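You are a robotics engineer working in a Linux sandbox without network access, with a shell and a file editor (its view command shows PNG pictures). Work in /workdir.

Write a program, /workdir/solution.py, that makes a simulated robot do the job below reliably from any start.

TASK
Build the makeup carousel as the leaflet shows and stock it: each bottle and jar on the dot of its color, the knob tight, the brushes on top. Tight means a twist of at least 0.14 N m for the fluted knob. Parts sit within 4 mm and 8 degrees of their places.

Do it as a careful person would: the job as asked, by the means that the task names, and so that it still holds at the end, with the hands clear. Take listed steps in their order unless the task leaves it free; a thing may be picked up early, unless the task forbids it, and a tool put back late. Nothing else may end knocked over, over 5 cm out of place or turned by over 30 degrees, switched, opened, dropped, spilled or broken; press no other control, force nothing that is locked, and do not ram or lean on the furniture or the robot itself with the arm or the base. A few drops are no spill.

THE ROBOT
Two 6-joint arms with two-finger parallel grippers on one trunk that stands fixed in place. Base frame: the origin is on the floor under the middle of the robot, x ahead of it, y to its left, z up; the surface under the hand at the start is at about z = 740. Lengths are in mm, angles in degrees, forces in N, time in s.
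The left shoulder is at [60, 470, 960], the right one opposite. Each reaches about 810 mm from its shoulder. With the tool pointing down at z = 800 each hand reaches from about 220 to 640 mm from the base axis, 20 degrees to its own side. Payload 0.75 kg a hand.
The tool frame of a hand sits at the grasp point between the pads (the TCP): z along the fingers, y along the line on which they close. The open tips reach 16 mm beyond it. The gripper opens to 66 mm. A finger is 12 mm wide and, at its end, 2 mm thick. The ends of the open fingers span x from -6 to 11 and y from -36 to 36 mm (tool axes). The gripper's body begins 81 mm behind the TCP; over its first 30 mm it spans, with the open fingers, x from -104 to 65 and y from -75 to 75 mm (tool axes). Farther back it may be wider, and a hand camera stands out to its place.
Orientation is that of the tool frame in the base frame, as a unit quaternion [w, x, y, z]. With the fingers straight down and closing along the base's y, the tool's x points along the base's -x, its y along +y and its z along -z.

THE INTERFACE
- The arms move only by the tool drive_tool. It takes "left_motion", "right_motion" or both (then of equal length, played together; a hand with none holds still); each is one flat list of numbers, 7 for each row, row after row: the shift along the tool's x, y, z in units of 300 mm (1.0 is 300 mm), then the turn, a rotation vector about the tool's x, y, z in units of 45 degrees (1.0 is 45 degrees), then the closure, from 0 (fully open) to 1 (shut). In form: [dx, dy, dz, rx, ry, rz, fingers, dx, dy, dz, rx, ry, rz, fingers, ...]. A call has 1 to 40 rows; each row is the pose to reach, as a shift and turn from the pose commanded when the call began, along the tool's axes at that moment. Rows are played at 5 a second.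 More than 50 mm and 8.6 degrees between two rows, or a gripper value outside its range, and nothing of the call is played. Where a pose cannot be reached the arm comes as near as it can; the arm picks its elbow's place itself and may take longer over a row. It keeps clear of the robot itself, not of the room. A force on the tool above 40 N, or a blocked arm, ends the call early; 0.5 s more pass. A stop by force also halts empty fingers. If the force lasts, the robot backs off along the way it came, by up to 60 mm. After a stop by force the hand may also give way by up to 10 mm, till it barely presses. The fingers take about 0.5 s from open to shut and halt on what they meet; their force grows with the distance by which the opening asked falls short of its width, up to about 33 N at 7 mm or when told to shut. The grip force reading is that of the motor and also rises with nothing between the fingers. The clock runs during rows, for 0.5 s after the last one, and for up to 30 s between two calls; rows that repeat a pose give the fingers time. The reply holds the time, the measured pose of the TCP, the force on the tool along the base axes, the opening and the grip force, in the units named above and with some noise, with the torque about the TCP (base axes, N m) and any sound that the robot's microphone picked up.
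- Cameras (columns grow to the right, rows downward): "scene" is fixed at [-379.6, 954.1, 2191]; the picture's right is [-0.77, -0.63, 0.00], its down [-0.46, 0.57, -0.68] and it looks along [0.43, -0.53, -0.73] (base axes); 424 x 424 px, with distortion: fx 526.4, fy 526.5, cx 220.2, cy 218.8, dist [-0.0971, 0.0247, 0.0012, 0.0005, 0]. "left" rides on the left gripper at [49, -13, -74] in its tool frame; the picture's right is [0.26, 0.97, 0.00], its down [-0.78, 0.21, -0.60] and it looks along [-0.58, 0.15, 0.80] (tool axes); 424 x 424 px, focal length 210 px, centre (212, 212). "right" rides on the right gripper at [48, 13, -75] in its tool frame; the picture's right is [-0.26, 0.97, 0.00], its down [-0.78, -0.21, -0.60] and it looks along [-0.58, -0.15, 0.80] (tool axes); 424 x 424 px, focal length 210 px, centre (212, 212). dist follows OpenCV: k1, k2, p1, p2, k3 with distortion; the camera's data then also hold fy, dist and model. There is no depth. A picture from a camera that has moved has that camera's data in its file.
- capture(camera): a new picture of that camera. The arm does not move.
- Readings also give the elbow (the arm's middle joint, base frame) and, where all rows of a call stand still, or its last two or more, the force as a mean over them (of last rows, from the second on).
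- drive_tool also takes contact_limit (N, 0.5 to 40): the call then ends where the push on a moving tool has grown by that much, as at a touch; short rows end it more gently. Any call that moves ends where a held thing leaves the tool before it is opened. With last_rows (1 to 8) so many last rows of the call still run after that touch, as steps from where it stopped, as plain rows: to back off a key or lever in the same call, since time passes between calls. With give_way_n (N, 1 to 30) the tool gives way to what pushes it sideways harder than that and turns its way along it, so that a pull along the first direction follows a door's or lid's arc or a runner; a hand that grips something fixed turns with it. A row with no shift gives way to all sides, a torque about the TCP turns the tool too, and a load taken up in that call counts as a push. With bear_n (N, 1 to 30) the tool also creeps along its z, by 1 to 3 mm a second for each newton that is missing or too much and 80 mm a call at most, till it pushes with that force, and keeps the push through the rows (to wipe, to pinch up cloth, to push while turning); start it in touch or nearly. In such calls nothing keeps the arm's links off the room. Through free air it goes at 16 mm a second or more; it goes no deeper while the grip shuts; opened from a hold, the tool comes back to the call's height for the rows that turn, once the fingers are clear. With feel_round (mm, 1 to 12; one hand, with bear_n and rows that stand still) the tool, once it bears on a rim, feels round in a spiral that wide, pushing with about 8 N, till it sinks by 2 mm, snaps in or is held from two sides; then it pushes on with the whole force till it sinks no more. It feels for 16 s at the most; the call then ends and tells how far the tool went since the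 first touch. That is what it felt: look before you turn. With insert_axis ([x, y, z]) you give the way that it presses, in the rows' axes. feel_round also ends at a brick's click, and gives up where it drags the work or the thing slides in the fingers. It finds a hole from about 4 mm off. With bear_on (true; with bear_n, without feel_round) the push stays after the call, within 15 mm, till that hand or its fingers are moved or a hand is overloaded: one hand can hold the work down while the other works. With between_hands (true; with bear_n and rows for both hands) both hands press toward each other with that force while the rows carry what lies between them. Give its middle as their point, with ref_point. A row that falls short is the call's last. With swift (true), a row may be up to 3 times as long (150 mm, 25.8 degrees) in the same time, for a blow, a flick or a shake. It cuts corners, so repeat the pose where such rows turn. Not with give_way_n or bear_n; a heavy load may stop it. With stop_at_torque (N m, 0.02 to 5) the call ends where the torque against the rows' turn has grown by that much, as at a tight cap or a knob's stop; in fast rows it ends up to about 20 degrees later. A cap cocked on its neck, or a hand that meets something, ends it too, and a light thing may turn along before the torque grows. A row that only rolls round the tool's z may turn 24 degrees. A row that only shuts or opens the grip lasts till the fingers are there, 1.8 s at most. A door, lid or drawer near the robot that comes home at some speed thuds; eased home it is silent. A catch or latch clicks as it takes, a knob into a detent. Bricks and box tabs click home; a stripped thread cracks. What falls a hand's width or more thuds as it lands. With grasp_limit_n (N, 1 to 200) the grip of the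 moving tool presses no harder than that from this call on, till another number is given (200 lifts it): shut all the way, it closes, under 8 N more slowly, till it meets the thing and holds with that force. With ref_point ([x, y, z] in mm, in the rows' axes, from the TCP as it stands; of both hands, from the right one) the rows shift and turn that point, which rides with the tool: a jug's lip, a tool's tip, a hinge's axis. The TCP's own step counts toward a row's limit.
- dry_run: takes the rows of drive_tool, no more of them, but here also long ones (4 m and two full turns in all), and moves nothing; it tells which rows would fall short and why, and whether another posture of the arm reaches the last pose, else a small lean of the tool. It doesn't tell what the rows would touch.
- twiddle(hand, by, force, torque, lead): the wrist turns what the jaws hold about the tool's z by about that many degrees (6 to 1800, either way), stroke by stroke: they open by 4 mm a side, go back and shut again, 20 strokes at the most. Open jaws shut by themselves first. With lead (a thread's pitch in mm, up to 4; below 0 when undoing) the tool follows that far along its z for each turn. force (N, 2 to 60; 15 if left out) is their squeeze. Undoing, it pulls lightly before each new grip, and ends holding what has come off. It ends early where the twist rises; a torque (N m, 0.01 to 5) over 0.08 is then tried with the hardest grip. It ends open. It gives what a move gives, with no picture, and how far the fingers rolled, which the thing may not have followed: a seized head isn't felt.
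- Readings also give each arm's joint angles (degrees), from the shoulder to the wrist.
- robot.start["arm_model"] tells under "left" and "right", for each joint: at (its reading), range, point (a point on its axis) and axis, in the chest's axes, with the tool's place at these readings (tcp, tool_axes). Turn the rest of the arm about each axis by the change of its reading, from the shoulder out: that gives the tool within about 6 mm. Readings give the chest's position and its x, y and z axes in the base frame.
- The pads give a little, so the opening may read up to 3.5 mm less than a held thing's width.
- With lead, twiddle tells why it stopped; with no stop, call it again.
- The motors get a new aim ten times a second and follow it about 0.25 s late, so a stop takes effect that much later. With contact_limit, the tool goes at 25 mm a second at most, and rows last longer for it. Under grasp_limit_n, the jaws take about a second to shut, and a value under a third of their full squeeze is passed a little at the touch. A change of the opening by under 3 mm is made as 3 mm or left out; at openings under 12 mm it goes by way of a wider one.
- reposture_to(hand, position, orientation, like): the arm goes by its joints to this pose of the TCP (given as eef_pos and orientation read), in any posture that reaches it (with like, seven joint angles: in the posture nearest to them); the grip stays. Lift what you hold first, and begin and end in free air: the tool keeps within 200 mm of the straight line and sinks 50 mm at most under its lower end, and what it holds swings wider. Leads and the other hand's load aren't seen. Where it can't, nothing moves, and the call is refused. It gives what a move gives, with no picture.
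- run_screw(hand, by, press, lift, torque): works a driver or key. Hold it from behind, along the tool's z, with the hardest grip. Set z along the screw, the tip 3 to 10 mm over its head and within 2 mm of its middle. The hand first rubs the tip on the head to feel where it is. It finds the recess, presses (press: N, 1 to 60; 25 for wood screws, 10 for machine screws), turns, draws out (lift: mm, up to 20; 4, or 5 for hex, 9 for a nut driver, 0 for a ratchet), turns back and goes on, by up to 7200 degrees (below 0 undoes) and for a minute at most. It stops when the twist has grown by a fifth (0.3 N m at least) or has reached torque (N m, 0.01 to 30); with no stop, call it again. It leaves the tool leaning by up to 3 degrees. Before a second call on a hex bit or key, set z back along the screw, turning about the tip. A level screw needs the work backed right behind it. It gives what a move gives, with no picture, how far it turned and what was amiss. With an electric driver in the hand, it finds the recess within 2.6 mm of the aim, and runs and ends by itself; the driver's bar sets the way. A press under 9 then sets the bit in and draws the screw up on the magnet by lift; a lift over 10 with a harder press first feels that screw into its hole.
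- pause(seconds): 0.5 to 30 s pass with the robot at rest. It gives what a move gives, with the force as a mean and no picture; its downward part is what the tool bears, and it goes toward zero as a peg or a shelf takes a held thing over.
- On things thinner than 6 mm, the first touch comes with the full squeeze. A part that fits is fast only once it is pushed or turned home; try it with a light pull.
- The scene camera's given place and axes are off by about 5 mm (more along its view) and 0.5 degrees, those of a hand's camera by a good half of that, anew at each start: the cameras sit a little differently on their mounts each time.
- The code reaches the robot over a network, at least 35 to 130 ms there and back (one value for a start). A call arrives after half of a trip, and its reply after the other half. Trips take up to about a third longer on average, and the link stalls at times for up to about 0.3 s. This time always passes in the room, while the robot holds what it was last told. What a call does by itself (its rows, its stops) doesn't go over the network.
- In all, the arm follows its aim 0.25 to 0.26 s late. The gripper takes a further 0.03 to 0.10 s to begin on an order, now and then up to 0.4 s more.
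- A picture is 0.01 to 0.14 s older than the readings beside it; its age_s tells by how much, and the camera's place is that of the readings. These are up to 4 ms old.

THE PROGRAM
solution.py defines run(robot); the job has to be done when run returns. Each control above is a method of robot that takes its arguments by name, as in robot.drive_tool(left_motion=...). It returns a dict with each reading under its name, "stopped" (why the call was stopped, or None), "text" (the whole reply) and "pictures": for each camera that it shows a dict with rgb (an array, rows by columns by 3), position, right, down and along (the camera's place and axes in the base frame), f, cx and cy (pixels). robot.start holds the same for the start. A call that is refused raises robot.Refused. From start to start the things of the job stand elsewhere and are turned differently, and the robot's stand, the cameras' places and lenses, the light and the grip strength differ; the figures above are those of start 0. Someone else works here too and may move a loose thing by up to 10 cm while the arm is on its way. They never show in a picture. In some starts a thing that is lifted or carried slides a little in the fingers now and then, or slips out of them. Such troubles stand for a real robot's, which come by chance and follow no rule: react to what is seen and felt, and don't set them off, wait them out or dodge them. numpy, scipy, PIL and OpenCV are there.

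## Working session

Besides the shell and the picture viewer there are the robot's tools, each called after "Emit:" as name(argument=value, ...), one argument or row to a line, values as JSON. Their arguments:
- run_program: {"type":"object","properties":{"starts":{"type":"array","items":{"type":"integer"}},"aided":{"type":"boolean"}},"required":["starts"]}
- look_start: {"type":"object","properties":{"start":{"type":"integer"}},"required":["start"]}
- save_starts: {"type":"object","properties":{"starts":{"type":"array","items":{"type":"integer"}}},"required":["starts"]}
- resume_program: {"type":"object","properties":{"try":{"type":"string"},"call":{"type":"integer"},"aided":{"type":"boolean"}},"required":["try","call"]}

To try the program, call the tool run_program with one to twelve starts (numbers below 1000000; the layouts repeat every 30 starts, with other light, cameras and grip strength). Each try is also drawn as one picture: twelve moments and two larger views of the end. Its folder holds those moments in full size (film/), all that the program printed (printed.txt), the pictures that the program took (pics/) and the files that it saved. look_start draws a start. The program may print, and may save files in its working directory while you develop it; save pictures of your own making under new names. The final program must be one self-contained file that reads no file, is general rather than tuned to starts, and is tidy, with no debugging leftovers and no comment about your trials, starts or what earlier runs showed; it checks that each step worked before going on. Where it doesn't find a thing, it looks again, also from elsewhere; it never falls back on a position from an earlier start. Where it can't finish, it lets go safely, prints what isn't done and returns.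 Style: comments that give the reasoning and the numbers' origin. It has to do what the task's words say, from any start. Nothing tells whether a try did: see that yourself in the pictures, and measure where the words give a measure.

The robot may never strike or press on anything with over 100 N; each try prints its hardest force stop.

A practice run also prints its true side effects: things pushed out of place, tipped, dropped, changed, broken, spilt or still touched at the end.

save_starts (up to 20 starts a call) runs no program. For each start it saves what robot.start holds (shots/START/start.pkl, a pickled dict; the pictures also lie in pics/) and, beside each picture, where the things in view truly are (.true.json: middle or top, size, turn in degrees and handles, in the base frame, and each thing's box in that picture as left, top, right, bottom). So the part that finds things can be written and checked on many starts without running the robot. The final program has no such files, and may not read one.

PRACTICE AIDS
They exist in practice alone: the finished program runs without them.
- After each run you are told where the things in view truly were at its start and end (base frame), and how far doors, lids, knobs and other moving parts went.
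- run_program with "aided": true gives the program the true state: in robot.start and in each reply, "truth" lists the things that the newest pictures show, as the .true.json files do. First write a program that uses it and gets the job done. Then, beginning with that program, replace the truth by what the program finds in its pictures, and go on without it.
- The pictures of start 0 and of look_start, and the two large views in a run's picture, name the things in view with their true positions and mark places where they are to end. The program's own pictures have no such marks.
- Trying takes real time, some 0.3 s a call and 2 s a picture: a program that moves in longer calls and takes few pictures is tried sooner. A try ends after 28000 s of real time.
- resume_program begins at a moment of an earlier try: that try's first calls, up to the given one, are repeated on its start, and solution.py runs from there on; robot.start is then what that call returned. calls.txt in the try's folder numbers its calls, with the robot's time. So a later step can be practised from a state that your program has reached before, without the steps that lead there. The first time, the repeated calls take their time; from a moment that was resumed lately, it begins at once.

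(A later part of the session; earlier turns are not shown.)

```bash
cd /workdir; cat src/d_view.py src/e_kin.py src/f_cal.py
```

```text
# ------------------------------------------------------------------------------ pictures

FAINTEST_EDGE = 4.0   # grey levels a pixel: about twice what the grain makes
EDGE_NOISE = 0.8      # px; neighbouring points err together, so more than one point's scatter

# Each paint's log(R/G), log(B/G) and log brightness, less those of the table top, which takes
# out a camera's cast and exposure.
GREY = np.array([0.09, 0.11])
PAINTS = {"table": (0, 0, -0.05), "white": (0.09, 0.11, 0.1), "steel": (0.09, 0.12, 0.1), "black": (0.09, 0.08, -1.2),
          "gold": (0.29, -0.33, -0.1), "pink": (0.37, 0.16, 0), "rack": (0.17, 0.14, -0.2),
          "red": (0.95, 0.12, -0.6), "purple": (0.37, 0.68, -0.45), "yellow": (0.21, -0.6, -0.4),
          "teal": (-0.52, 0.04, -0.55), "blue": (-0.25, 0.41, -0.15), "tan": (0.27, -0.145, -0.1),
          "brown": (0.43, -0.23, -0.7), "bristle": (0.38, -0.08, -0.4)}

# A fitted pose, its inverse covariance, the share of the visible outline that lies on edges,
# and the share of the outline that is visible.
Fit = collections.namedtuple("Fit", "T info match visible")


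def evidence(fit):
    """How much speaks for a fit. About a quarter of any outline finds edges by chance."""
    return fit.visible * (fit.match - 0.25)


def tint(rgb):
    logs = np.log(np.asarray(rgb, np.float32) + 4)
    return np.stack([logs[..., 0] - logs[..., 1], logs[..., 2] - logs[..., 1], logs.mean(-1)], -1)


def likeness(tints, paint):
    """From 0 to 1, how well tints (relative to the table's) go with a paint."""
    if paint == "ground":   # the table, or the robot's black plate behind it
        return np.maximum(likeness(tints, "table"), 0.6 * likeness(tints, "black"))
    ideal = np.array(PAINTS[paint], np.float32)
    off = tints - ideal
    if paint == "black":
        return np.clip((-0.5 - tints[..., 2]) / 0.4, 0, 1) * (np.abs(off[..., :2]).max(-1) < 0.25)
    # Gloss, shade and blur change a paint's saturation and brightness much more than its hue.
    depth = norm(ideal[:2] - GREY)
    x, y = unit(ideal[:2] - GREY) if depth > 0.05 else (1, 0)
    miss = (((off[..., 0] * x + off[..., 1] * y) / (0.04 + 0.45 * depth ** 1.5)) ** 2
            + ((off[..., 1] * x - off[..., 0] * y) / (0.04 + 0.07 * depth)) ** 2 + (off[..., 2] / 0.6) ** 2)
    return 1 / (1 + (miss / 2) ** 2)


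class Picture:
    """One picture of a hand camera, with the arm's calibration and its joint readings then."""

    def __init__(self, data, calibration, q):
        self.data, self.calibration, self.q = data, calibration, q
        self.focal = data["f"]
        # The given centre counts from the picture's corner, arrays from the first pixel's middle.
        self.centre = np.array([data["cx"], data["cy"]]) - 0.5
        self.smooth = self.blurred(0.6)
        self.open = np.ones(self.smooth.shape[:2], bool)

    def blurred(self, by):
        return cv2.GaussianBlur(np.asarray(self.data["rgb"], np.float32), (0, 0), by)

    @property
    def camera(self):
        return self.calibration.tool(self.q) @ self.calibration.mount()

    def slopes(self):
        soft = self.blurred(1.0)
        return (np.stack([cv2.Sobel(soft, -1, 1, 0), cv2.Sobel(soft, -1, 0, 1)], -1) / 8).astype(np.float16)

    def tints(self):
        soft = self.blurred(1.0)
        tints = tint(soft)
        red, blue = tints[..., 0], tints[..., 1]
        green = self.open & (np.abs(red + blue + 0.25) < 0.12) & (np.abs(red - blue - 0.08) < 0.32)
        tints -= np.median(tints[green], 0) if green.sum() > 500 else np.float32((-0.04, -0.2, 4.85))
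        # An overexposed pixel has lost the camera's cast along with its colour.
        tints[(soft.min(-1) > 215) & (soft.max(-1) > 243)] = PAINTS["white"]
        return tints

    def cover_fingers(self, gap):
        covered = np.zeros(self.open.shape, np.uint8)
        covered[-40:] = 1   # the gripper's rail
        for corners in fingers(gap):
            pixels = self.project(carry(inverse(self.calibration.mount()), corners))
            cv2.fillConvexPoly(covered, cv2.convexHull(np.rint(pixels).astype(np.int32)), 1)
        self.open = cv2.dilate(covered, np.ones((5, 5), np.uint8)) == 0

    def project(self, points):
        return points[..., :2] / np.maximum(points[..., 2:], 1.0) * self.focal + self.centre

    def rays(self, pixels):
        flat = (np.asarray(pixels, float) - self.centre) / self.focal
        return np.concatenate([flat, np.ones_like(flat[..., :1])], -1)

    def shows(self, pixels):
        i = np.rint(pixels).astype(int)
        size = np.array(self.open.shape[::-1])
        inside = ((i >= 3) & (i < size - 3)).all(-1)
        i = np.clip(i, 0, size - 1)
        return inside & self.open[i[..., 1], i[..., 0]]

    def sample(self, pixels):
        pixels = pixels.astype(np.float32)
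        return cv2.remap(self.smooth, pixels[..., 0], pixels[..., 1], cv2.INTER_CUBIC, borderMode=cv2.BORDER_REPLICATE)

    def outline(self, marks, T):
        """Pixels and inward normals of edge points of a part at T (in the camera's frame)."""
        points = carry(T, marks[:, :3])
        pixels = self.project(points)
        run = self.project(points + marks[:, 3:6] @ T[:3, :3].T) - pixels
        return pixels, unit(run)[:, ::-1] * (1, -1), np.linalg.norm(run, axis=1) * points[:, 2] / self.focal

    def visible(self, shape, T, others=(), most=4000):
        """Which of a shape's edge points this picture shows; others are (shape, pose) in the way."""
        eye = inverse(T)[:3, 3]
        marks = shape.edges(eye)
        marks = marks[::1 + len(marks) // most]
        pixels, _, length = self.outline(marks, T)
        seen = self.shows(pixels) & (length > 0.12) & (carry(T, marks[:, :3])[:, 2] > 15)
        for other, where in [(shape, T), *others]:
            i = np.flatnonzero(seen)
            back = inverse(where)
            seen[i] = ~other.hides(carry(back @ T, marks[i, :3]), back[:3, 3])
        return marks, seen

    def edge_strength(self, pixels, normals, cues, steps):
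        """Colour slope across each edge at the given steps along its normal."""
        along = normals[:, ::-1] * (1, -1)
        grid = pixels[:, None] + np.r_[steps[0] - 0.5, steps, steps[-1] + 0.5][:, None] * normals[:, None]
        colour = sum(self.sample(grid + k * along[:, None]) for k in (-1, 0, 1)) / 3
        slope = colour[:, 2:] - colour[:, :-2]
        agrees = (slope * cues[:, None]).sum(-1) >= 0
        return np.linalg.norm(slope, axis=-1) * agrees

    def nearest_edges(self, pixels, normals, cues, reach):
        """How far along each normal the likeliest edge lies, and its strength (0 for none)."""
        steps = np.arange(-np.ceil(reach) - 0.5, np.ceil(reach) + 0.6, 0.5)
        s = self.edge_strength(pixels, normals, cues, steps)
        before, here, after = s[:, :-2], s[:, 1:-1], s[:, 2:]
        peak = (here >= before) & (here > after) & (here > FAINTEST_EDGE)
        merit = peak * np.sqrt(here) * np.exp(-0.5 * (steps[1:-1] / (0.6 * reach)) ** 2)
        row, k = np.arange(len(s)), merit.argmax(1)
        a, b, c = before[row, k], here[row, k], after[row, k]
        fine = np.clip(0.25 * (a - c) / np.minimum(a - 2 * b + c, -1e-6), -0.25, 0.25)
        return steps[1:-1][k] + fine, b * peak[row, k]

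    def fit(self, shape, T, prior, others=(), reaches=(4, 3, 2.5, 2, 1.5, 1.5), start=None):
        """Slides a shape onto the picture's edges; prior is the firmness of the expected pose T."""
        expected, T = T, T if start is None else start
        for i, reach in enumerate(reaches):
            if i % 3 == 0:
                marks, seen = self.visible(shape, T, others)
                marks = marks[seen]
            if len(marks) < 12:
                return Fit(T, np.zeros((6, 6)), 0.0, 0.0)
            pixels, normals, _ = self.outline(marks, T)
            points = carry(T, marks[:, :3])
            # Close up, the shapes' own errors of about 0.6 mm are more than a pixel.
            slack = np.clip(0.6 * self.focal / points[:, 2], 0.9, 1.8)
            reach = max(reach, np.median(slack) + 0.6)
            gaps, strength = self.nearest_edges(pixels, normals, marks[:, 6:], reach)
            pull = np.c_[normals, -(normals * points[:, :2]).sum(1) / points[:, 2]] * self.focal / points[:, 2:]
            pull = pull @ T[:3, :3]
            J = np.c_[pull, np.radians(np.cross(marks[:, :3], pull))]
            step, back = np.zeros(6), offset(T, expected)
            for _ in range(3):
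                miss = gaps - J @ step
                weight = np.minimum(strength / 15, 1) / (1 + (miss * 4 / reach) ** 2) / EDGE_NOISE ** 2
                info = J.T @ (J * weight[:, None])
                step = np.linalg.solve(info + prior, J.T @ (weight * gaps) + prior @ back)
            T = T @ nudge(step)
        return Fit(T, info, float(np.mean((strength > 0) & (np.abs(miss) < slack))), len(marks) / len(seen))

    def search(self, shape, guesses, span, others=()):
        """Slides each guess by up to span pixels onto the most edges. Returns (score, pose) of each."""
        results = []
        for T in guesses:
            marks, seen = self.visible(shape, T, others, most=400)
            marks = marks[seen]
            if len(marks) < 12:
                results.append((0.0, T))
                continue
            pixels, normals, _ = self.outline(marks, T)
            grid = np.rint(pixels).astype(int)[:, :, None] + np.arange(-span, span + 1)
            grid = np.clip(grid, 0, len(self.open) - 1)
            slope = np.einsum("nvuck,nk->nvuc", self.slopes[grid[:, 1, :, None], grid[:, 0, None, :]], normals)
            agrees = np.einsum("nvuc,nc->nvu", slope, marks[:, 6:]) >= 0
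            score = (np.minimum(np.linalg.norm(slope, axis=-1), 12) * agrees).mean(0)
            v, u = np.unravel_index(score.argmax(), score.shape)
            results.append((score.max(), self.slid(T, pixels.mean(0), (u - span, v - span))))
        return results

    def slid(self, T, pixel, by):
        """The pose T, swung about the camera so that its picture moves by so many pixels."""
        swing = np.cross(unit(self.rays(pixel)), unit(self.rays(np.add(pixel, by))))
        return nudge(np.r_[0, 0, 0, np.degrees(swing)]) @ T

# ---------------------------------------------------------------------------- kinematics

# Link sizes as robot.start["arm_model"] gives them. Joints are counted as on the right arm;
# the left one's waist and rolls run the other way.
SHOULDER = {"left": np.array([60.0, 470.0, 960.0]), "right": np.array([60.0, -470.0, 960.0])}
MIRROR = {"left": -1, "right": 1}
UPPER_ARM, FOREARM, HAND = np.array([59.55, 0.0, 300.0]), 300.0, 199.8
CRANK = np.degrees(np.arctan2(UPPER_ARM[0], UPPER_ARM[2]))
POINTING_DOWN = np.diag([-1.0, 1.0, -1.0])


def chain(side, q):
    """The tool's pose for six joint angles, and a point and the axis of each joint."""
    waist = turn(2, q[0])
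    upper = waist @ turn(1, q[1])
    fore = upper @ turn(1, q[2])
    rolled = fore @ turn(2, q[3])
    R = rolled @ turn(1, q[4]) @ turn(2, q[5])
    shoulder = SHOULDER[side]
    elbow = shoulder + upper @ UPPER_ARM
    wrist = elbow + fore[:, 2] * FOREARM
    return (pose(wrist + R[:, 2] * HAND, R), np.array([shoulder, shoulder, elbow, wrist, wrist, wrist]),
            np.array([UP, waist[:, 1], waist[:, 1], fore[:, 2], rolled[:, 1], R[:, 2]]))


def jacobian(side, q):
    """Shift and turn of the tool, in its own axes, for a degree of each joint."""
    T, points, axes = chain(side, q)
    R = T[:3, :3]
    return np.hstack([np.radians(np.cross(axes, T[:3, 3] - points)) @ R, axes @ R]).T


def solve_joints(side, T):
    """Joint angles (elbow up, wrist bent forward) for a tool pose, or None beyond the reach."""
    wrist = T[:3, 3] - T[:3, 2] * HAND - SHOULDER[side]
    upper = norm(UPPER_ARM)
    cosine = (wrist @ wrist - upper ** 2 - FOREARM ** 2) / (2 * upper * FOREARM)
    if abs(cosine) > 1:
        return None
    bend = np.arccos(cosine)
    rise = np.arctan2(norm(wrist[:2]), wrist[2]) - np.arctan2(FOREARM * np.sin(bend), upper + FOREARM * cosine)
    q = [heading(wrist), np.degrees(rise) - CRANK, np.degrees(bend) + CRANK]
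    M = (turn(2, q[0]) @ turn(1, q[1] + q[2])).T @ T[:3, :3]
    return np.array(q + [heading(M[:2, 2]), lean_of(M), heading((-M[2, 0], M[2, 1]))])


def strain(q):
    """How awkward a posture is: 0 well inside the joints' ranges, infinite outside them."""
    if q is None:
        return np.inf
    # The limits keep some degrees for corrections, and keep off the straight elbow and wrist.
    room = np.minimum(q - (-100, -95, 27, -100, 8, -160), (130, 69.2, 165, 100, 120, 160) - q)
    return np.inf if room.min() < 0 else float((np.clip(1 - room / (10, 11, 30, 60, 30, 30), 0, 1) ** 2).sum())


def read_joints(side, reply):
    """Joint angles from a reply: those given to 0.1 degrees, sharpened by the tool's pose."""
    s = MIRROR[side]
    q = np.array(reply[side + "_joint angles"])[[0, 1, 3, 4, 5, 6]] * (s, 1, 1, s, 1, s)
    w, x, y, z = reply[side + "_orientation"]
    T = pose(reply[side + "_eef_pos"], Rotation.from_quat([x, y, z, w]).as_matrix())
    weight = 1 / np.array([0.1, 0.1, 0.1, 0.06, 0.06, 0.06])
    A = np.vstack([jacobian(side, q) * weight[:, None], np.eye(6) / 0.04])
    b = np.r_[offset(chain(side, q)[0], T) * weight, np.zeros(6)]
    return q + np.linalg.lstsq(A, b, rcond=None)[0]


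def gravity_load(side, q, mass=0.0):
    """Rough torque (N m) of the links' weight, and of a held mass (kg), on each joint."""
    T, points, axes = chain(side, q)
    weights = [(1, 0.8, 0.35 * points[1] + 0.65 * points[2]), (2, 0.75, (points[2] + points[3]) / 2),
               (5, 0.8, carry(T, (-10, 0, -110))), (5, mass, T[:3, 3])]
    torque = np.zeros(6)
    for last, kilos, centre in weights:
        arm = centre - points[:last + 1]
        torque[:last + 1] += kilos * 9.81e-3 * (arm[:, 0] * axes[:last + 1, 1] - arm[:, 1] * axes[:last + 1, 0])
    return torque


def camera_mount(side):
    """A hand camera's nominal pose in the tool's frame."""
    s = MIRROR[side]
    along, right = unit((-0.5765, -0.1526 * s, 0.8027)), unit((-0.2555 * s, 0.9668, 0))
    right = unit(right - along * (right @ along))
    return pose((48.22, 12.78 * s, -74.5), np.stack([right, np.cross(along, right), along], 1))


# --------------------------------------------------------------------------- calibration

class Calibration:
    """How an arm truly lies, given its readings.

    The values are six joint offsets, six flex rates (degrees per N m of weight) and the camera's
    displacement on its mount. Their spreads follow from the stated errors: some degrees at the
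    fingertips, and a good half of 5 mm and 0.5 degrees for the mount.
    """
    SPREAD = np.array([1.5, 0.7, 1.0, 3.0, 1.5, 1.5, 1e-3, 0.04, 0.2, 0.3, 0.3, 1e-3, 4, 3, 5, 0.3, 0.3, 0.3])

    def __init__(self, side):
        self.side = side
        self.values = np.zeros(18)
        self.sag = 0.0   # how much lower the hand lies near the table than the values have it

    def true_joints(self, q):
        return q + self.values[:6] + self.values[6:12] * gravity_load(self.side, q)

    def tool(self, q):
        return raised(chain(self.side, self.true_joints(q))[0], -self.sag)

    def mount(self):
        return nudge(self.values[12:]) @ camera_mount(self.side)

    def reading_for(self, T):
        """The joint readings at which the tool truly lies at T, or None."""
        q = solve_joints(self.side, raised(T, self.sag))
        if q is None:
            return None
        rough = q - self.values[:6]
        return rough - self.values[6:12] * gravity_load(self.side, rough)

    def sensitivity(self, q):
        """The camera's nudge, in the tool's frame, for a unit of each value."""
        J = jacobian(self.side, self.true_joints(q))
        return np.hstack([J, J * gravity_load(self.side, q), np.eye(6)])


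# What a camera saw: the arm's calibration and joint readings, a key for the part (None for the
# arm's own fingers), and the part's fit in the camera's frame.
Sighting = collections.namedtuple("Sighting", "calibration q key fit")
ON_TABLE = (300, 300, 0.4, 0.2, 0.2, 60)   # spreads of a part that stands on the table


def adjust(sightings, places):
    """Solves for the arms' calibrations and the places of the parts (a dict of poses) together."""
    owners = list(dict.fromkeys(s.calibration for s in sightings))
    column = {c: 18 * i for i, c in enumerate(owners)}
    column.update({key: 18 * len(owners) + 6 * i for i, key in enumerate(places)})
    size = 18 * len(owners) + 6 * len(places)
    level = {key: upright(*T[:2, 3], T[2, 3], yaw_of(T)) for key, T in places.items()}
    for tolerance in (1e3, 100, 30, 10, 10):
        H, g, misses = np.zeros((size, size)), np.zeros(size), []
        for c in owners:
            i = slice(column[c], column[c] + 18)
            H[i, i], g[i] = np.diag(c.SPREAD ** -2.0), -c.values / c.SPREAD ** 2
        for key, T in places.items():
            i = slice(column[key], column[key] + 6)
            H[i, i] = firmness(ON_TABLE)
            g[i] = H[i, i] @ offset(T, level[key])
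        for c, q, key, fit in sightings:
            J = np.zeros((6, size))
            in_tool = np.eye(4) if key is None else inverse(c.tool(q)) @ places[key]
            if key is None:
                J[:, column[c] + 12:column[c] + 18] = -np.eye(6)
            else:
                J[:, column[c]:column[c] + 18] = -transfer(inverse(in_tool)) @ c.sensitivity(q)
                J[:, column[key]:column[key] + 6] = np.eye(6)
            # Even a perfect fit leaves the readings' noise, about 0.3 mm and 0.08 degrees, and
            # blur falsifies a part's size, and with it its distance and lean, a little.
            noise = np.linalg.inv(firmness((0.3, 0.3, 0.3, 0.08, 0.08, 0.08), inverse(fit.T)))
            if key is not None:
                ray = np.r_[0.015 * inverse(fit.T)[:3, 3], 0, 0, 0]
                noise += np.outer(ray, ray) + np.diag([0, 0, 0, 0.3, 0.3, 0])
            info = np.linalg.solve(np.eye(6) + fit.info @ noise, fit.info)
            miss = offset(inverse(c.mount()) @ in_tool, fit.T)
            misses.append(miss @ info @ miss)
            info = info / (1 + misses[-1] / tolerance)
            H += J.T @ info @ J
            g += J.T @ info @ miss
        step = np.linalg.solve(H, g)
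        for c in owners:
            c.values += step[column[c]:column[c] + 18]
        for key in places:
            places[key] = places[key] @ nudge(step[column[key]:column[key] + 6])
    return np.array(misses)
```

```bash
cd /workdir; cat src/g_arm.py src/h_find.py
```

```text
# -------------------------------------------------------------------------------- motion

OPEN = 66.0
PAD = np.array([1.5, 0.0, 8.0])   # the middle of the pads, in the tool's frame
STIFFNESS = np.array([0.75, 4.6, 4.0, 1.4, 0.65, 0.18])   # N m for a degree between aim and reading
# Friction: by how many degrees each joint's aim leads its reading at rest (row 0), while it
# moves up (row 1) and while it moves down (row -1), and how much a short move of it scatters.
LEAD = np.array([[0, -0.15, 0, 0, 0, 0], [0.1, 0.95, 0.45, 0.35, 0.22, 0.2], [-0.1, 0.15, -0.45, -0.35, -0.22, -0.2]])
SHOULDER_LEAD = (0, -0.1, -0.22)   # in the same rows: what each N m of the arm's own weight adds
SHOULDER_LIMIT = 11.6   # N m of weight; under more, the shoulder does not rise
SCATTER = np.array([0.06, 0.15, 0.15, 0.2, 0.13, 0.15])


class Trouble(Exception):
    """A step did not work; the message says how."""


class Arm:
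    """One arm. It takes true poses, and makes up for its readings' errors and its friction."""

    def __init__(self, robot, side):
        self.robot, self.side = robot, side
        self.calibration = Calibration(side)
        self.closure = 0.0
        self.held = None
        self.note(robot.start)
        self.aim = self.q.copy()
        self.bias = np.zeros(6)   # what the last moves needed on top of LEAD

    def note(self, reply):
        self.reply = reply
        self.q = read_joints(self.side, reply)
        self.gap = reply[self.side + "_finger_gap"]

    @property
    def T(self):
        return self.calibration.tool(self.q)

    @property
    def mass(self):
        return self.held.kind.mass if self.held else 0.0

    def balls(self, q, gap):
        """Balls that fill the hand and the forearm."""
        T, joints = self.calibration.tool(q), chain(self.side, self.calibration.true_joints(q))[1]
        hand = hand_balls(self.side, round(gap))
        forearm = np.c_[np.linspace(joints[3], joints[2], 8), np.full(8, 40)]
        return np.vstack([np.c_[carry(T, hand[:, :3]), hand[:, 3]], forearm])

    def reading_for(self, T):
        q = self.calibration.reading_for(T)
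        if q is None:
            raise Trouble("the %s arm cannot reach there" % self.side)
        return q

    def lead(self, q, ways):
        weight = gravity_load(self.side, q)
        lead = LEAD[ways, np.arange(6)] + self.bias - (gravity_load(self.side, q, self.mass) - weight) / STIFFNESS
        lead[1] = min(lead[1] + SHOULDER_LEAD[ways[1]] * weight[1], 69.8 - q[1])   # its range ends at 70
        return lead

    def play(self, aims, **options):
        """Plays joint aims as rows. Returns False if the robot ended the call early."""
        # Within the limits for a row. Under a heavy load, haste reads as a force and stops the call.
        steps, longest = [self.aim], 40 if self.mass < 0.2 else 16
        for aim in aims:
            d = offset(chain(self.side, steps[-1])[0], chain(self.side, aim)[0])
            rolls = np.array_equal(steps[-1][:5], aim[:5])
            n = 1 + int(max(norm(d[:3]) / longest, norm(d[3:]) / (16 if rolls else 7.5)))
            steps += list(np.linspace(steps[-1], aim, n + 1)[1:])
        # Twenty rows turn by less than half a circle, so their rotation vectors stay unambiguous.
        for first in range(1, len(steps), 20):
            start, batch = chain(self.side, self.aim)[0], steps[first:first + 20]
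            rows = [np.r_[offset(start, chain(self.side, aim)[0]) / np.repeat((300, 45), 3), self.closure]
                    for aim in batch]
            try:
                self.note(self.robot.drive_tool(**{self.side + "_motion": np.ravel(rows).tolist()}, **options))
            except self.robot.Refused as refusal:
                raise Trouble("a move was refused (%s)" % refusal)
            if self.reply["stopped"] or "out of reach" in self.reply["text"]:
                self.take_aim()
                return False
            self.aim = batch[-1]
        return True

    def take_aim(self):
        """Rows count from the commanded pose. Where a call has left that unknown, this sets it."""
        self.aim = self.q.copy()
        reading = [self.reply[self.side + name] for name in ("_eef_pos", "_orientation", "_joint angles")]
        with contextlib.suppress(self.robot.Refused):
            self.note(self.robot.reposture_to(hand=self.side, **dict(zip(("position", "orientation", "like"), reading))))

    @property
    def grips(self):
        # The pads give by up to 3.5 mm, and by 1.3 mm on the thin dividers.
        return self.held is not None and self.gap > max(self.held.kind.grip.width - 5, 1.2)

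    def track(self, readings, free=True):
        """Leads the joints through a list of readings. In free air, it learns from how they follow."""
        aims, before, ways, runs = [], self.q, np.zeros(6, int), np.zeros(6)
        for q in readings:
            step = np.where(np.abs(q - before) > 0.03, q - before, 0)
            runs = np.where(step * ways < 0, 0, runs) + np.abs(step)
            ways = np.where(step != 0, np.sign(step).astype(int), ways)
            before = before + step
            aims.append(q + self.lead(q, ways))
        finished = self.play(aims + aims[-1:])
        if self.held and not self.grips:
            raise Trouble("the %s slipped out of the fingers" % self.held.name)
        if not finished:
            raise Trouble("the %s arm was stopped" % self.side)
        if free:
            self.bias += 0.5 * np.clip(readings[-1] - self.q, -1, 1) * (ways != 0)

    def straight(self, A, B, step):
        """Readings along the straight way between two poses, with a gentle start and end."""
        d = offset(A, B)
        n = 2 + int(1.5 * max(norm(d[:3]) / step, norm(d[3:]) / 7))
        return [self.reading_for(A @ nudge(d * share)) for share in eased(n)]

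    def line(self, T, step=25, free=True):
        self.track(self.straight(self.T, T, step), free)

    def settle(self, T, point, spreads, tries=8):
        """Corrects until a point that rides with the tool is where it would be with the tool at T,
        to within spreads (shifts and turns in the base's axes). Returns the miss in their units."""
        frame = pose(point, T[:3, :3].T)
        for attempt in range(tries + 1):
            miss = offset(self.T @ frame, T @ frame) / spreads
            if norm(miss) < 1 or attempt == tries:
                return norm(miss)
            J = transfer(inverse(frame)) @ jacobian(self.side, self.q) / np.array(spreads)[:, None]
            # Each joint that moves adds its scatter, so as few as possible are to move.
            offers = []
            for chosen in itertools.product((0, 1), repeat=6):
                A = J * chosen
                step = np.linalg.solve(A.T @ A + np.eye(6) / 4, A.T @ miss)
                offers.append((norm(miss - A @ step) ** 2 + norm(A * SCATTER) ** 2, step))
            self.track([self.q + min(offers[1:], key=lambda offer: offer[0])[1]])

    def roll(self, angle):
        """Rolls the downward hand to an angle. Returns the twist (N m) that the wrist then bears,
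        its own friction included: the mean of what its lag and the torque reading tell."""
        for step in np.linspace(self.aim[5], angle, 2 + int(abs(angle - self.aim[5]) / 160))[1:]:
            if not self.play([np.r_[self.aim[:5], step]] * 2):
                raise Trouble("the %s wrist was stopped" % self.side)
        return ((self.aim[5] - self.q[5]) * STIFFNESS[5] + self.reply[self.side + "_torque"][2]) / 2

    def open_to(self, gap):
        if abs(self.closure - (1 - min(gap, OPEN) / OPEN)) > 0.01:
            self.closure = 1 - min(gap, OPEN) / OPEN
            self.play([self.aim] * 2)

    def shut(self):
        self.closure = 1.0
        self.play([self.aim] * 2, grasp_limit_n=200)

    def relax(self):
        """Stops pressing on what the hand has met."""
        self.play([self.q + self.lead(self.q, np.zeros(6, int))] * 2)

    def look(self):
        picture = Picture(self.robot.capture(camera=self.side)["pictures"][self.side], self.calibration, self.q)
        picture.cover_fingers(self.gap)
        return picture


def eased(n):
    return (1 - np.cos(np.pi * np.arange(1, n + 1) / n)) / 2


def swing(a, b):
    """Readings between two postures, by the joints."""
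    n = 2 + int(1.5 * np.max(np.abs(b - a) / (4, 4, 5, 7, 7, 7)))
    return [a + (b - a) * share for share in eased(n)]


# ------------------------------------------------------------------------ finding things

# Where the pads go on a part, how wide it is there, and the turns at which they lie flat on it
# (a period as for parts). The fingertips reach 9 mm lower than these points.
Grip = collections.namedtuple("Grip", "points width period")


class Kind:
    """A sort of part. It looks the same after a turn by its period; 0 means that it is round.
    Its mass (kg) is what an arm has to bear, and its lead the point that enters its seat first."""

    def __init__(self, name, shape, radius, height, period=0, grip=None, mass=0.05, proxy=None, lead=(0, 0, 0)):
        self.name, self.shape, self.radius, self.height, self.period = name, shape, radius, height, period
        self.grip, self.mass, self.lead = grip, mass, lead
        self.proxy = proxy or shape   # what its colours are looked for with
        self.doubt = 12 if proxy else 4   # px by which the colours alone may misplace it

    def balls(self):
        """Points all over it, as balls without a radius."""
        points = self.shape.edges(np.array([1e4, 0, 0]))[:, :3]
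        low = points * (1, 1, 0)
        points = np.vstack([points, low, low * 0.5])
        _, first = np.unique(np.rint(points / (4 + self.radius / 7)), axis=0, return_index=True)
        return np.c_[points[first], np.zeros(len(first))]

    @functools.cache
    def pattern(self, slant):
        """Points on the part and on the table round it, with their paints and weights, for an eye
        that lies toward +x, slant degrees from straight above. They hold for any turn of the part."""
        R = turn(1, slant)
        middle = UP * self.height / 2
        eye = middle + R[:, 2] * 420
        half = 1.25 * np.hypot(self.radius, self.height / 2 * R[0, 2]) + 8
        u, v = np.meshgrid(*[np.linspace(-half, half, 41)] * 2)
        rays = middle + np.outer(u, R[:, 0]) + np.outer(v, R[:, 1]) - eye
        ground = eye - rays * (eye[2] / rays[:, 2:])
        names = np.array([str(paint) for paint, _, _ in self.proxy.solids] + ["ground"])
        casts = [self.proxy.cast(ground @ turn(2, yaw), eye @ turn(2, yaw)) for yaw in (0, 30, 60, 90)]
        seen = np.array([names[which] for which, _ in casts])
        paints = np.where((seen == seen[0]).all(0), seen[0], "None")
        away = cv2.distanceTransform((seen == "ground").all(0).reshape(u.shape).astype(np.uint8), cv2.DIST_L2, 3)
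        away = away.ravel() * half / 20
        paints[(paints == "ground") & ((away < 3) | (away > 8 + half / 20))] = "None"
        points = ground + casts[0][1][:, None] * (eye - ground)
        groups = {p: np.flatnonzero(paints == p) for p in sorted(set(paints) - {"None"})}
        shares = {p: np.sqrt(len(i)) for p, i in groups.items() if p != "ground"}
        shares["ground"] = 0.4 * sum(shares.values())
        pattern = []
        for paint, i in groups.items():
            share = shares[paint] / sum(shares.values())
            i = i[np.random.RandomState(0).permutation(len(i))[:int(4 + 60 * share)]]
            pattern.append((paint, points[i], share))
        return pattern

    def colour_score(self, picture, spots, thinning=1):
        """For each spot on the table: how much the picture looks as if the part stood there
        (0 to 1), and how much that view counts."""
        camera = picture.camera
        back = inverse(camera)
        feet = np.c_[spots, np.full(len(spots), TABLE_Z)]
        to_eye = camera[:3, 3] - feet - UP * self.height / 2
        distance = np.linalg.norm(to_eye, axis=1)
        slants = 10 * np.rint(np.degrees(np.arccos(to_eye[:, 2] / distance)) / 10).astype(int)
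        middles = carry(back, feet + UP * self.height / 2)
        in_view = (middles[:, 2] > 30) & (np.abs(middles[:, :2]).max(1) < middles[:, 2] + self.radius)
        score, cover = np.zeros((2, len(spots)))
        for slant in np.unique(slants[in_view & (slants <= 60)]):
            i = np.flatnonzero(in_view & (slants == slant))
            toward = unit(to_eye[i] * (1, 1, 0))
            axes = np.stack([toward, np.cross(UP, toward), toward * 0 + UP], 1) @ camera[:3, :3]
            for paint, points, share in self.pattern(int(slant)):
                pixels = picture.project(carry(back, feet[i])[:, None] + points[::thinning] @ axes)
                shown = picture.shows(pixels)
                u, v = np.moveaxis(np.rint(pixels).astype(int) * shown[..., None], -1, 0)
                # A geometric mean over the paints, so that each of them has to be there.
                alike = ((likeness(picture.tints[v, u], paint) * shown).sum(1) + 0.03) / (shown.sum(1) + 0.1)
                score[i] += share * np.log(np.maximum(alike, 0.01))
                cover[i] += share * shown.mean(1)
        return np.exp(score) * (cover > 0), np.clip(2 * cover - 1, 0, 1) * np.minimum(350 / distance, 1.5) ** 2

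    def likely_spots(self, pictures, taken=(), count=1):
        """The spots on the table, clear of the (spot, radius) that are taken, where the pictures
        together best show the part: (score, spot)."""
        def agreement(spots, thinning):
            scores, weights = np.moveaxis([self.colour_score(p, spots, thinning) for p in pictures], 1, 0)
            return (scores * weights).sum(0) / (weights.sum(0) + 0.03 * len(pictures))

        def grid(middle, half, step):
            x, y = np.meshgrid(*(m + np.arange(-(h // step), h // step + 1) * step for m, h in zip(middle, half)))
            return np.c_[x.ravel(), y.ravel()]

        step = 4 + self.radius // 4
        spots = grid((455, 0), (305, 700), step)   # all that the arms reach of the table
        for at, radius in taken:
            spots = spots[np.linalg.norm(spots - at, axis=1) > self.radius + radius - 6]
        rough, found = agreement(spots, 4), []
        for _ in range(count):
            spot = spots[rough.argmax()]
            rough[np.linalg.norm(spots - spot, axis=1) < 2 * self.radius] = -1
            near = grid(spot, (step, step), step / 5)
            scores = agreement(near, 1)
            found.append((scores.max(), near[scores.argmax()]))
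        return found


def lump(paint, radius, z0, z1):
    s = Shape()
    s.solid(paint, prism(polygon(radius), z0, z1))
    return s


def rack_proxy():
    s = lump("pink", 40, 30, 80)
    s.solid(None, prism(rectangle(104, 116), 0, 20))
    return s


FOOT = Kind("foot", foot_shape(), 75, 52, 0, Grip([(0, 0, 38)], 16, 0), 0.0)   # it is never lifted
RING = Kind("glide ring", ring_shape(), 28, 12, 0, Grip([(0, 0, 10.5)], 56, 0))
TURNTABLE = Kind("turntable", turntable_shape(), 113, 38, 360, Grip([(0, 0, 19)], 24, 90), 0.35)
JARS = [Kind(p + " jar", jar_shape(p), 20.4, 40, 0, Grip([(0, 0, 29)], 40.8, 0)) for p in ("yellow", "teal")]
LACQUERS = [Kind(p + " lacquer", lacquer_shape(p), 15, 74, 0, Grip([(0, 0, 56)], 16.2, 0)) for p in ("purple", "red")]
PERFUME = Kind("perfume", bottle_shape("blue", 45, 23.4, 56, "gold", 79), 26, 79, 180, Grip([(0, 0, 68)], 19, 0))
FOUNDATIONS = [Kind(p + " foundation", bottle_shape(p, 27.3, 27.3, 59.4, "black", 83), 20, 83, 90,
                    Grip([(0, 0, 72)], 19, 0)) for p in ("tan", "brown")]
COLUMN = Kind("column", column_shape(), 24, 122, 90, Grip([(0, 0, 82)], 46, 90), 0.1)
DIVIDER = Kind("divider", add_divider(Shape()), 44, 100, 360, Grip([(-16, 0, 80), (-20, 0, 88)], 4, 180), lead=(-44, 0, 0))
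DECK = Kind("deck", deck_shape(), 70, 20, 90, Grip([(*at, 17.5) for at in CUPS], 30, 0), 0.12)
KNOB = Kind("knob", knob_shape(), 14.8, 37, 0, Grip([(0, 0, 26)], 29.6, 0))
BRUSH = Kind("brush", brush_shape(), 17.3, 70, 0, Grip([(0, 0, 57)], 34.8, 0))
RACK = Kind("rack", rack_shape(RACK_SLOTS), 70, 104, 180, proxy=rack_proxy())
EMPTY_RACK = Kind("rack", rack_shape(), 78, 20, 180, proxy=lump("rack", 52, 0, 20))
# In the order of the search: a thing that has the colours of another comes after it.
KIT = [TURNTABLE, FOOT, DECK, RACK, PERFUME, *LACQUERS, *JARS, *FOUNDATIONS, *[BRUSH] * 4, RING, COLUMN, KNOB]


def toppled(kind, paint, middle, height, rolls=(0,), slope=0):
    """How a part lies once it has fallen over. It is looked for by the paint that it has round the
    point middle mm up its axis; that point is then height mm above the table. Returns a kind that
    stands for this patch of paint, and the part's poses in that kind's frame."""
    patch = Kind(kind.name, kind.shape, height, 2 * height, proxy=lump(paint, 0.9 * height, 0, 1.8 * height))
    return patch, [pose(UP * height, turn(1, 90 - slope) @ turn(2, roll)) @ pose(-UP * middle) for roll in rolls]


TOPPLED = {PERFUME: toppled(PERFUME, "blue", 28, 11.7, (90,)), COLUMN: toppled(COLUMN, "white", 51, 22.5, (0, 34, 56)),
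           KNOB: toppled(KNOB, "gold", 24, 14.5), BRUSH: toppled(BRUSH, "bristle", 58, 16.6, slope=5),
           **{kind: toppled(kind, kind.name.split()[0], middle, height) for kinds, middle, height in
              ((JARS, 16, 20), (LACQUERS, 19, 15), (FOUNDATIONS, 30, 13.7)) for kind in kinds}}


# ----------------------------------------------------------------------------- the survey

LANDMARKS = [FOOT, TURNTABLE, DECK, PERFUME, *LACQUERS, FOUNDATIONS[0]]   # none is like anything else


def finger_sighting(pictures, gap):
    """Where the camera sits on its mount. The fingers are all that stays sharp in a mean picture."""
    first = pictures[0]
    mean = Picture(dict(first.data, rgb=np.mean([p.data["rgb"] for p in pictures], 0)), first.calibration, first.q)
    fit = mean.fit(fingers_shape(gap), inverse(camera_mount(first.calibration.side)),
                   firmness(Calibration.SPREAD[12:]), reaches=(24, 16, 10, 6, 4, 3, 2, 1.5, 1.5))
    if fit.match < 0.7:
        raise Trouble("a hand camera does not show its fingers where they should be")
    return Sighting(first.calibration, first.q, None, fit)


def colour_sightings(pictures):
    """Rough bearings of the landmarks, picture by picture, for a first calibration."""
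    sightings, places = [], {}
    for kind in LANDMARKS:
        found = [(*kind.likely_spots([p])[0], p) for p in pictures]
        scores, spots = np.array([f[0] for f in found]), np.array([f[1] for f in found])
        # Uncalibrated views of one thing lie up to some 60 mm apart.
        friends = (np.linalg.norm(spots[:, None] - spots, axis=2) < 60) & (scores > 0.5)
        group = np.flatnonzero(friends[(friends @ scores ** 4).argmax()])
        if len(group) < 2:
            continue
        places[kind] = upright(*spots[group].mean(0), TABLE_Z)
        for i in group:
            p = found[i][2]
            T = inverse(p.camera) @ upright(*spots[i], TABLE_Z)
            ray = unit(inverse(T)[:3, 3])
            info = np.zeros((6, 6))
            info[:3, :3] = (np.eye(3) - 0.99 * np.outer(ray, ray)) / 4.0 ** 2
            sightings.append(Sighting(p.calibration, p.q, kind, Fit(T, info, 1.0, 1.0)))
    return sightings, places
```

```bash
cd /workdir; cat src/i_world.py; cat tools/rs.py tools/dry.py
```

```text
# ------------------------------------------------------------------------- the world model

class Thing:
    """A part and where it is: on the table, on another thing, or in a hand (its parent)."""

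    def __init__(self, kind, T, parent=None):
        self.kind, self.name = kind, kind.name
        self.seat = None   # where it has been built in
        self.home = None   # for a part that cannot stand by itself: where it can be put back
        self.put(T, parent)

    def put(self, T, parent=None):
        self.parent = parent
        self.local = T if parent is None else inverse(parent.T) @ T

    def slide(self, T):
        """Moves it toward a pose as far as it goes by sliding and turning on what it rests on."""
        level = unturned(self.T)
        d = offset(self.T @ level, T @ level)
        self.put(shifted(spun(self.T, d[5]), (*d[:2], 0)), self.parent)

    @property
    def T(self):
        return self.local if self.parent is None else self.parent.T @ self.local

    @property
    def spot(self):
        return self.T[:2, 3]

    @property
    def lies(self):
        return lean_of(self.T) > 45

    @property
    def ball(self):
        """The middle and the radius of a ball that holds it."""
        return carry(self.T, UP * self.kind.height / 2), np.hypot(self.kind.radius, self.kind.height / 2)

    def depth(self, T):
        """How far the fingertips of a tool at T reach below its top."""
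        return carry(self.T, self.kind.balls[:, :3])[:, 2].max() - carry(T, PAD)[2] + 9


class Seat(collections.namedtuple("Seat", "host local period entry guide play", defaults=(0, 0.0, None, 1.3))):
    """A place where a part is to go: its pose on a host (None for the table), after what turn the
    part fits again (0: any), how far above the seat it first touches, the thing to aim by, and
    from how far aside the part still finds its way in."""

    @property
    def T(self):
        return self.local if self.host is None else self.host.T @ self.local

    @property
    def inside(self):
        """Below this height, the part is past the chamfers, which are up to 5 mm deep."""
        return self.entry - min(6.5, self.entry / 2)

    def turned(self, degrees):
        return self._replace(local=spun(self.local, degrees))


class Table:
    """Where the table top is bare, as two pictures at least show, and where something tall stands."""
    CELL = 5.0
    CORNER = np.array([100.0, -850.0])

    def __init__(self, pictures, things):
        cells = np.moveaxis(np.mgrid[:170, :340], 0, -1) * self.CELL + self.CORNER
        votes = np.zeros(cells.shape[:2], int)
        for p in pictures:
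            points = carry(inverse(p.camera), np.insert(cells, 2, TABLE_Z, axis=-1))
            pixels = p.project(points)
            shown = p.shows(pixels) & (points[..., 2] > 50)
            u, v = np.moveaxis(np.rint(pixels).astype(int) * shown[..., None], -1, 0)
            votes += shown & (likeness(p.tints[v, u], "table") > 0.5)
        known = np.any([np.linalg.norm(cells - t.spot, axis=-1) < t.kind.radius + 12 for t in things], 0)
        speck = np.ones((3, 3), np.uint8)
        other = cv2.morphologyEx((~known & (votes < 2)).astype(np.uint8), cv2.MORPH_OPEN, speck)
        # Toward the robot the table just ends. Elsewhere the leaflet or a wall stands in the way.
        tall = (~known & (votes < 1) & ((cells[..., 0] > 480) | (cells[..., 1] < -560))).astype(np.uint8)
        tall = cv2.morphologyEx(tall, cv2.MORPH_OPEN, np.ones((7, 7), np.uint8))
        self.bare, self.open = (cv2.distanceTransform(1 - m, cv2.DIST_L2, 5) * self.CELL for m in (other, tall))

    def read(self, layer, points):
        i = np.clip(np.rint((points[..., :2] - self.CORNER) / self.CELL).astype(int), 0, np.array(layer.shape) - 1)
        return layer[i[..., 0], i[..., 1]]

    def room(self, spots):
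        """How far the table reaches round each spot."""
        return self.read(self.bare, spots)

    def distance(self, points):
        """How far points are from the leaflet (270 high), the walls and the robot's own stand."""
        x, y, z = points.T
        standing = np.where(y < -560, self.read(self.open, points), np.maximum(self.read(self.open, points), z - 1020))
        plate = np.maximum(x - 172, z - 835)
        bases = np.maximum(np.hypot(x - 60, np.abs(y) - 470) - 80, z - 1020)
        return np.minimum.reduce([standing, plate, bases])


class World:
    """All that is known of the things on the table."""

    def __init__(self):
        self.things = []
        self.table = None

    def loose(self):
        return [t for t in self.things if t.parent is None]

    def clearance(self, balls, apart=(), enough=30.0):
        """The least distance between balls and anything but the table top and the things apart."""
        least = min(enough, (self.table.distance(balls[:, :3]) - balls[:, 3]).min())
        for thing in self.things:
            if thing not in apart:
                middle, radius = thing.ball
                near = balls[np.linalg.norm(balls[:, :3] - middle, axis=1) - balls[:, 3] < radius + least]
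                if len(near):
                    gaps = thing.kind.shape.distance(carry(inverse(thing.T), near[:, :3])) - near[:, 3]
                    least = min(least, gaps.min())
        return least

    def one(self, kind):
        return self.all(kind)[0]

    def all(self, kind):
        return [t for t in self.things if t.kind is kind]

    def in_the_way(self, thing, camera):
        """The shapes, with their poses in the camera's frame, that may hide some of a thing."""
        def cone(t):
            middle, radius = t.ball
            ray = middle - camera[:3, 3]
            return unit(ray), np.arcsin(min(1.0, radius / norm(ray)))

        (way, width), back = cone(thing), inverse(camera)
        return [(t.kind.shape, back @ t.T) for t in self.things if t is not thing
                and np.arccos(np.clip(cone(t)[0] @ way, -1, 1)) < cone(t)[1] + width]

    def best_views(self, thing, pictures):
        weights = [thing.kind.colour_score(p, thing.spot[None], 2)[1][0] for p in pictures]
        return [pictures[i] for i in np.argsort(weights)[::-1] if weights[i] > 0.1]

    def find_turn(self, thing, pictures, turns, span, pivot=None):
        """Gives a thing the one of some turns at which its edges best agree with the pictures."""
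        poses = [spun(thing.T, by, pivot) for by in turns]
        if pictures and len(poses) > 1:
            scores = [[score for score, _ in p.search(thing.kind.shape, inverse(p.camera) @ poses, span)] for p in pictures]
            thing.put(poses[np.sum(scores, 0).argmax()], thing.parent)

    def sight(self, thing, picture, span, spreads=(6, 6, 6, 2, 2, 5)):
        """Fits a thing to a picture, up to span pixels from where it is expected. The spreads of
        its pose hold in the base's axes."""
        shape, others = thing.kind.shape, self.in_the_way(thing, picture.camera)
        expected = inverse(picture.camera) @ thing.T
        (_, start), = picture.search(shape, [expected], span, others)
        return picture.fit(shape, expected, firmness(spreads, unturned(thing.T)), others, start=start)

    def sight_among(self, thing, picture, poses, span, prior):
        """The best fit of a thing near any of many poses."""
        shape, others = thing.kind.shape, self.in_the_way(thing, picture.camera)
        poses = inverse(picture.camera) @ poses
        results = picture.search(shape, poses, span, others)
        best = np.argsort([-score for score, _ in results])[:6]
        return max((picture.fit(shape, poses[i], prior, others, start=results[i][1]) for i in best), key=evidence)

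    def locate(self, thing, pictures, may_lie=False):
        """Puts a thing where the pictures show one on the table. Returns whether they do."""
        kind, before, offers = thing.kind, thing.T, []
        taken = [(t.spot, t.kind.radius) for t in self.things if t is not thing and t.T[2, 3] < TABLE_Z + 30]
        ways = [(kind, [np.eye(4)])] + ([TOPPLED[kind]] if may_lie and kind in TOPPLED else [])
        for finder, rests in ways:
            turns = np.arange(0, max(kind.period, 1) if finder is kind else 360, min(6, 300 / kind.radius))
            spots = finder.likely_spots(pictures, taken, count=5)
            for (score, spot), rest in itertools.product(spots, rests):
                if score > max(0.25, 0.6 * spots[0][0]):
                    thing.put(upright(*spot, TABLE_Z) @ rest)
                    views = self.best_views(thing, pictures)[:3]
                    self.find_turn(thing, views[:2], turns, finder.doubt, (*spot, 0))
                    fits = [self.sight(thing, p, finder.doubt) for p in views]
                    if fits and may_lie:
                        thing.slide(views[0].camera @ fits[0].T)
                    offers.append((score * np.mean([fit.match for fit in fits] or [0]) ** 2, thing.T))
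        merit, T = max(offers, key=lambda offer: offer[0], default=(0, None))
        thing.put(T if merit > 0.2 else before)
        return merit > 0.2

    def search(self, kinds, pictures):
        """Adds a thing of each kind that the pictures show. Returns the kinds that they don't."""
        missing = []
        for kind in kinds:
            thing = Thing(kind, np.eye(4))
            if self.locate(thing, pictures):
                self.things.append(thing)
            else:
                missing.append(kind)
        return missing

    def dot_colours(self, pictures):
        """The tint of the dot in each of the turntable's pockets."""
        turntable, tints = self.one(TURNTABLE), []
        for at, _ in POCKETS:
            points, seen = np.c_[polygon(6, at), np.full(24, FLOOR + 0.5)], []
            for p in pictures:
                T = inverse(p.camera) @ turntable.T
                pixels = p.project(carry(T, points))
                shown = p.shows(pixels) & (carry(T, points)[:, 2] > 30)
                for shape, where in [(TURNTABLE.shape, T), *self.in_the_way(turntable, p.camera)]:
                    shown &= shape.cast(carry(inverse(where) @ T, points), inverse(where)[:3, 3], -0.4)[0] < 0
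                u, v = np.rint(pixels[shown]).astype(int).T
                seen += list(p.tints[v, u])
            tints.append(np.median(seen, 0) if seen else None)
        return tints

    def refine(self, pictures, own_fingers):
        """Fits the calibrations and the places of the things to the edges in all pictures."""
        views = {t: self.best_views(t, pictures) for t in self.things}
        for rough in (True, False):
            sightings = [Sighting(p.calibration, p.q, t, self.sight(t, p, t.kind.doubt if rough else 1))
                         for t in views for p in views[t]]
            places = {t: t.T for t in self.things}
            misses = adjust(own_fingers + [s for s in sightings if s.fit.match > 0.55], places)
            for thing, T in places.items():
                thing.put(upright(*T[:2, 3], TABLE_Z, yaw_of(T)))
        return misses

    def unpack_rack(self):
        """From now on, the dividers are things of their own."""
        rack = self.one(RACK)
        rack.kind = EMPTY_RACK
        for slot in RACK_SLOTS:
            self.things.append(Thing(DIVIDER, rack.T @ slot, rack))
            self.things[-1].home = Seat(rack, slot, 180, 16, rack)
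"""replays the survey of a logged run offline; caches the Job"""
from lib import *
import os
RUNS={int(r.split('start')[1]):r for r in ['025_start3','024_start7','027_start5']+[os.path.basename(p) for p in sorted(glob.glob('/workdir/runs/02[89]*')+glob.glob('/workdir/runs/030*'))]}
class Replay:
    Refused=KeyError
    def __init__(s,L): s.log=L['log'];s.start=s.log[0][2];s.i=0
    def capture(s,camera):
        s.i=next(i for i in range(s.i+1,len(s.log)) if s.log[i][0]=='capture');return s.log[s.i][2]
    def drive_tool(s,**kw):
        nxt=next((i for i in range(s.i+1,len(s.log)) if s.log[i][0]=='capture'),len(s.log))
        side='left' if 'left_motion' in kw else 'right'
        ok=[i for i in range(s.i+1,nxt) if side+'_motion' in s.log[i][1]]
        return s.log[ok[-1]][2] if ok else s.log[max(i for i in range(s.i+1) if s.log[i][0]!='capture')][2]
Eyes.log=lambda s,*a:None
Eyes.mark=lambda s,*a:None
def replay(run):
    L=load(run);h=Job(Replay(L));P=[];tour=h.tour
    h.tour=lambda arm,a=0:(P.extend(tour(arm)),P[-9:])[1]
    try: h.survey(0);err=''
    except Trouble as e: err=str(e)
    del h.tour
    return h,P,L,err
NAMES={'foot':'carousel foot','ring':'glide ring','turntable':'big turntable','deck':'top deck','column':'grooved column','perfume':'perfume bottle','jar':'balm jar','lacquer':'nail lacquer','foundation':'foundation bottle','brush':'kabuki brush','divider':'divider'}
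def compare(h,L):
    tr=[]
    for n,kw,r in L['log'][:49]: tr+=r.get('truth') or []
    A=[];B=[];N=[];un=[]
    for t in h.world.things:
        c=[x for x in tr if x['name']==NAMES.get(t.name.split()[-1])]
        if c:
            b=min(c,key=lambda x:norm(x['centre'][:2]-t.spot))
            if norm(b['centre'][:2]-t.spot)<30: A.append(t.spot);B.append(b['centre'][:2]);N.append((t,b));continue
        if t.kind not in(EMPTY_RACK,KNOB): un.append((t.name,t.spot.round()))
    A=np.array(A);B=np.array(B);a=A-A.mean(0);b=B-B.mean(0);th=np.degrees(np.arctan2((a[:,0]*b[:,1]-a[:,1]*b[:,0]).sum(),(a*b).sum()));res=np.linalg.norm(a@turn(2,th)[:2,:2].T-b,axis=1)
    yaw=[(t.name,round(wrap(yaw_of(t.T)+th-b['yaw'],min(t.kind.period,90)))) for t,b in N if t.kind.period]
    return 'shift',(B-A).mean(0),round(th,1),'max',res.max().round(1),N[res.argmax()][0].name,'yaw',[y for y in yaw if abs(y[1])>2],un
if __name__=='__main__':
    for n in map(int,sys.argv[1:]):
        t0=time.time();h,P,L,err=replay(RUNS.get(n) or os.path.basename(glob.glob('/workdir/runs/*_start%d'%n)[-1]));print(n,err,*compare(h,L),round(time.time()-t0),flush=True)
        if not err: open('/workdir/v/sv%d.pkl'%n,'wb').write(save_state(h,h.arms[0].robot))
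"""whole job, planning only, on the true layouts"""
from t10 import *
import traceback,os
class Robot:
    Refused=KeyError
class DryArm(Arm):
    def __init__(s,side):
        s.side=side;s.calibration=Calibration(side);s.held=None;s.gap=66;s.q=solve_joints(side,rest_pose(side));s.closure=0;s.aim=s.q;s.bias=np.zeros(6)
        s.reply=collections.defaultdict(int);s.width=4
    def track(s,readings,free=True):
        for q in readings:
            assert np.isfinite(q).all()
            if q[2]<8 or q[1]>69.8 or abs(q[5])>173 or q[4]>124 or q[4]<6 or abs(q[3])>130: s.job.warn.add('limit %s %s'%(s.job.now,q.round()//10*10))
        if np.abs(np.diff([s.q]+list(readings),axis=0)).max()>25: s.job.warn.add('jump '+s.job.now)
        s.q=readings[-1];s.job.rows+=len(readings)
    def open_to(s,gap): s.closure=1-min(gap,OPEN)/OPEN;s.gap=gap if gap else s.width-1
    def shut(s,f=0): s.open_to(0)
    def relax(s): pass
    def roll(s,a): return 0
    def look(s): return None
    def take_aim(s): pass
class Dry(Job):
    def __init__(s,n):
        h=load_state(open('/workdir/v/sv%d.pkl'%n,'rb').read(),None);s.world=h.world;s.arms=[DryArm('left'),DryArm('right')]
        for a,b in zip(s.arms,h.arms): a.calibration=b.calibration;a.calibration.values[1]+=float(os.environ.get("SH",0));a.q=a.reading_for(rest_pose(a.side))
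        s.planner=Planner(s.world,s.arms);s.tight=False;s.out=[];s.warn=set();s.rows=0;s.now=''
        for a in s.arms: a.job=s
    def survey(s,a): pass
    def seen(s): raise
    def gauge(s,arm,t):
        for a in(50,-50): s.view(arm,t.T[:3,3],220,a)
        return []
    def mark(s,k): pass
    def log(s,*a):
        if a[0] in('plan','stow'): s.out.append('%s%s:%s%.0f'%('>'*(a[0]=='stow'),a[1].split()[-1][:3],a[2][0],a[3]))
    def spot(s,*a): return True
    def see_held(s,*a): return 0
    def pick(s,thing,plan): s.now=thing.name;plan.arm.width=thing.kind.grip.width;super().pick(thing,plan)
    def release(s,arm,*a): super().release(arm,*a);arm.width=4
    def see_pressing(s,*a): return np.zeros(6),0
    def lower(s,arm,seat): arm.line(s.at(arm,seat,0));return 0
    def check_seated(s,*a): pass
    def knob_height(s,*a): return 0
    def stroke(s,*a): return True
World.dot_colours=lambda s,p:[np.array(PAINTS[k]) for k in 'yellow teal purple red blue tan brown'.split()[::1]]
if __name__=='__main__':
    for n in map(int,sys.argv[1:]):
        t0=time.time();j=Dry(n);err=''
        try: j.build()
        except Trouble as e: err='TROUBLE %s %s %s'%(j.now,e,[f.name for f in traceback.extract_tb(e.__traceback__)][2:])
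        except Exception: err=traceback.format_exc()[-600:]
        f=j.world.one(FOOT).spot;print(n,[round(norm(f-SHOULDER[s][:2])) for s in SHOULDER],*j.out,j.rows,round(time.time()-t0),sorted(j.warn)[:3] or '',err,flush=True)
```

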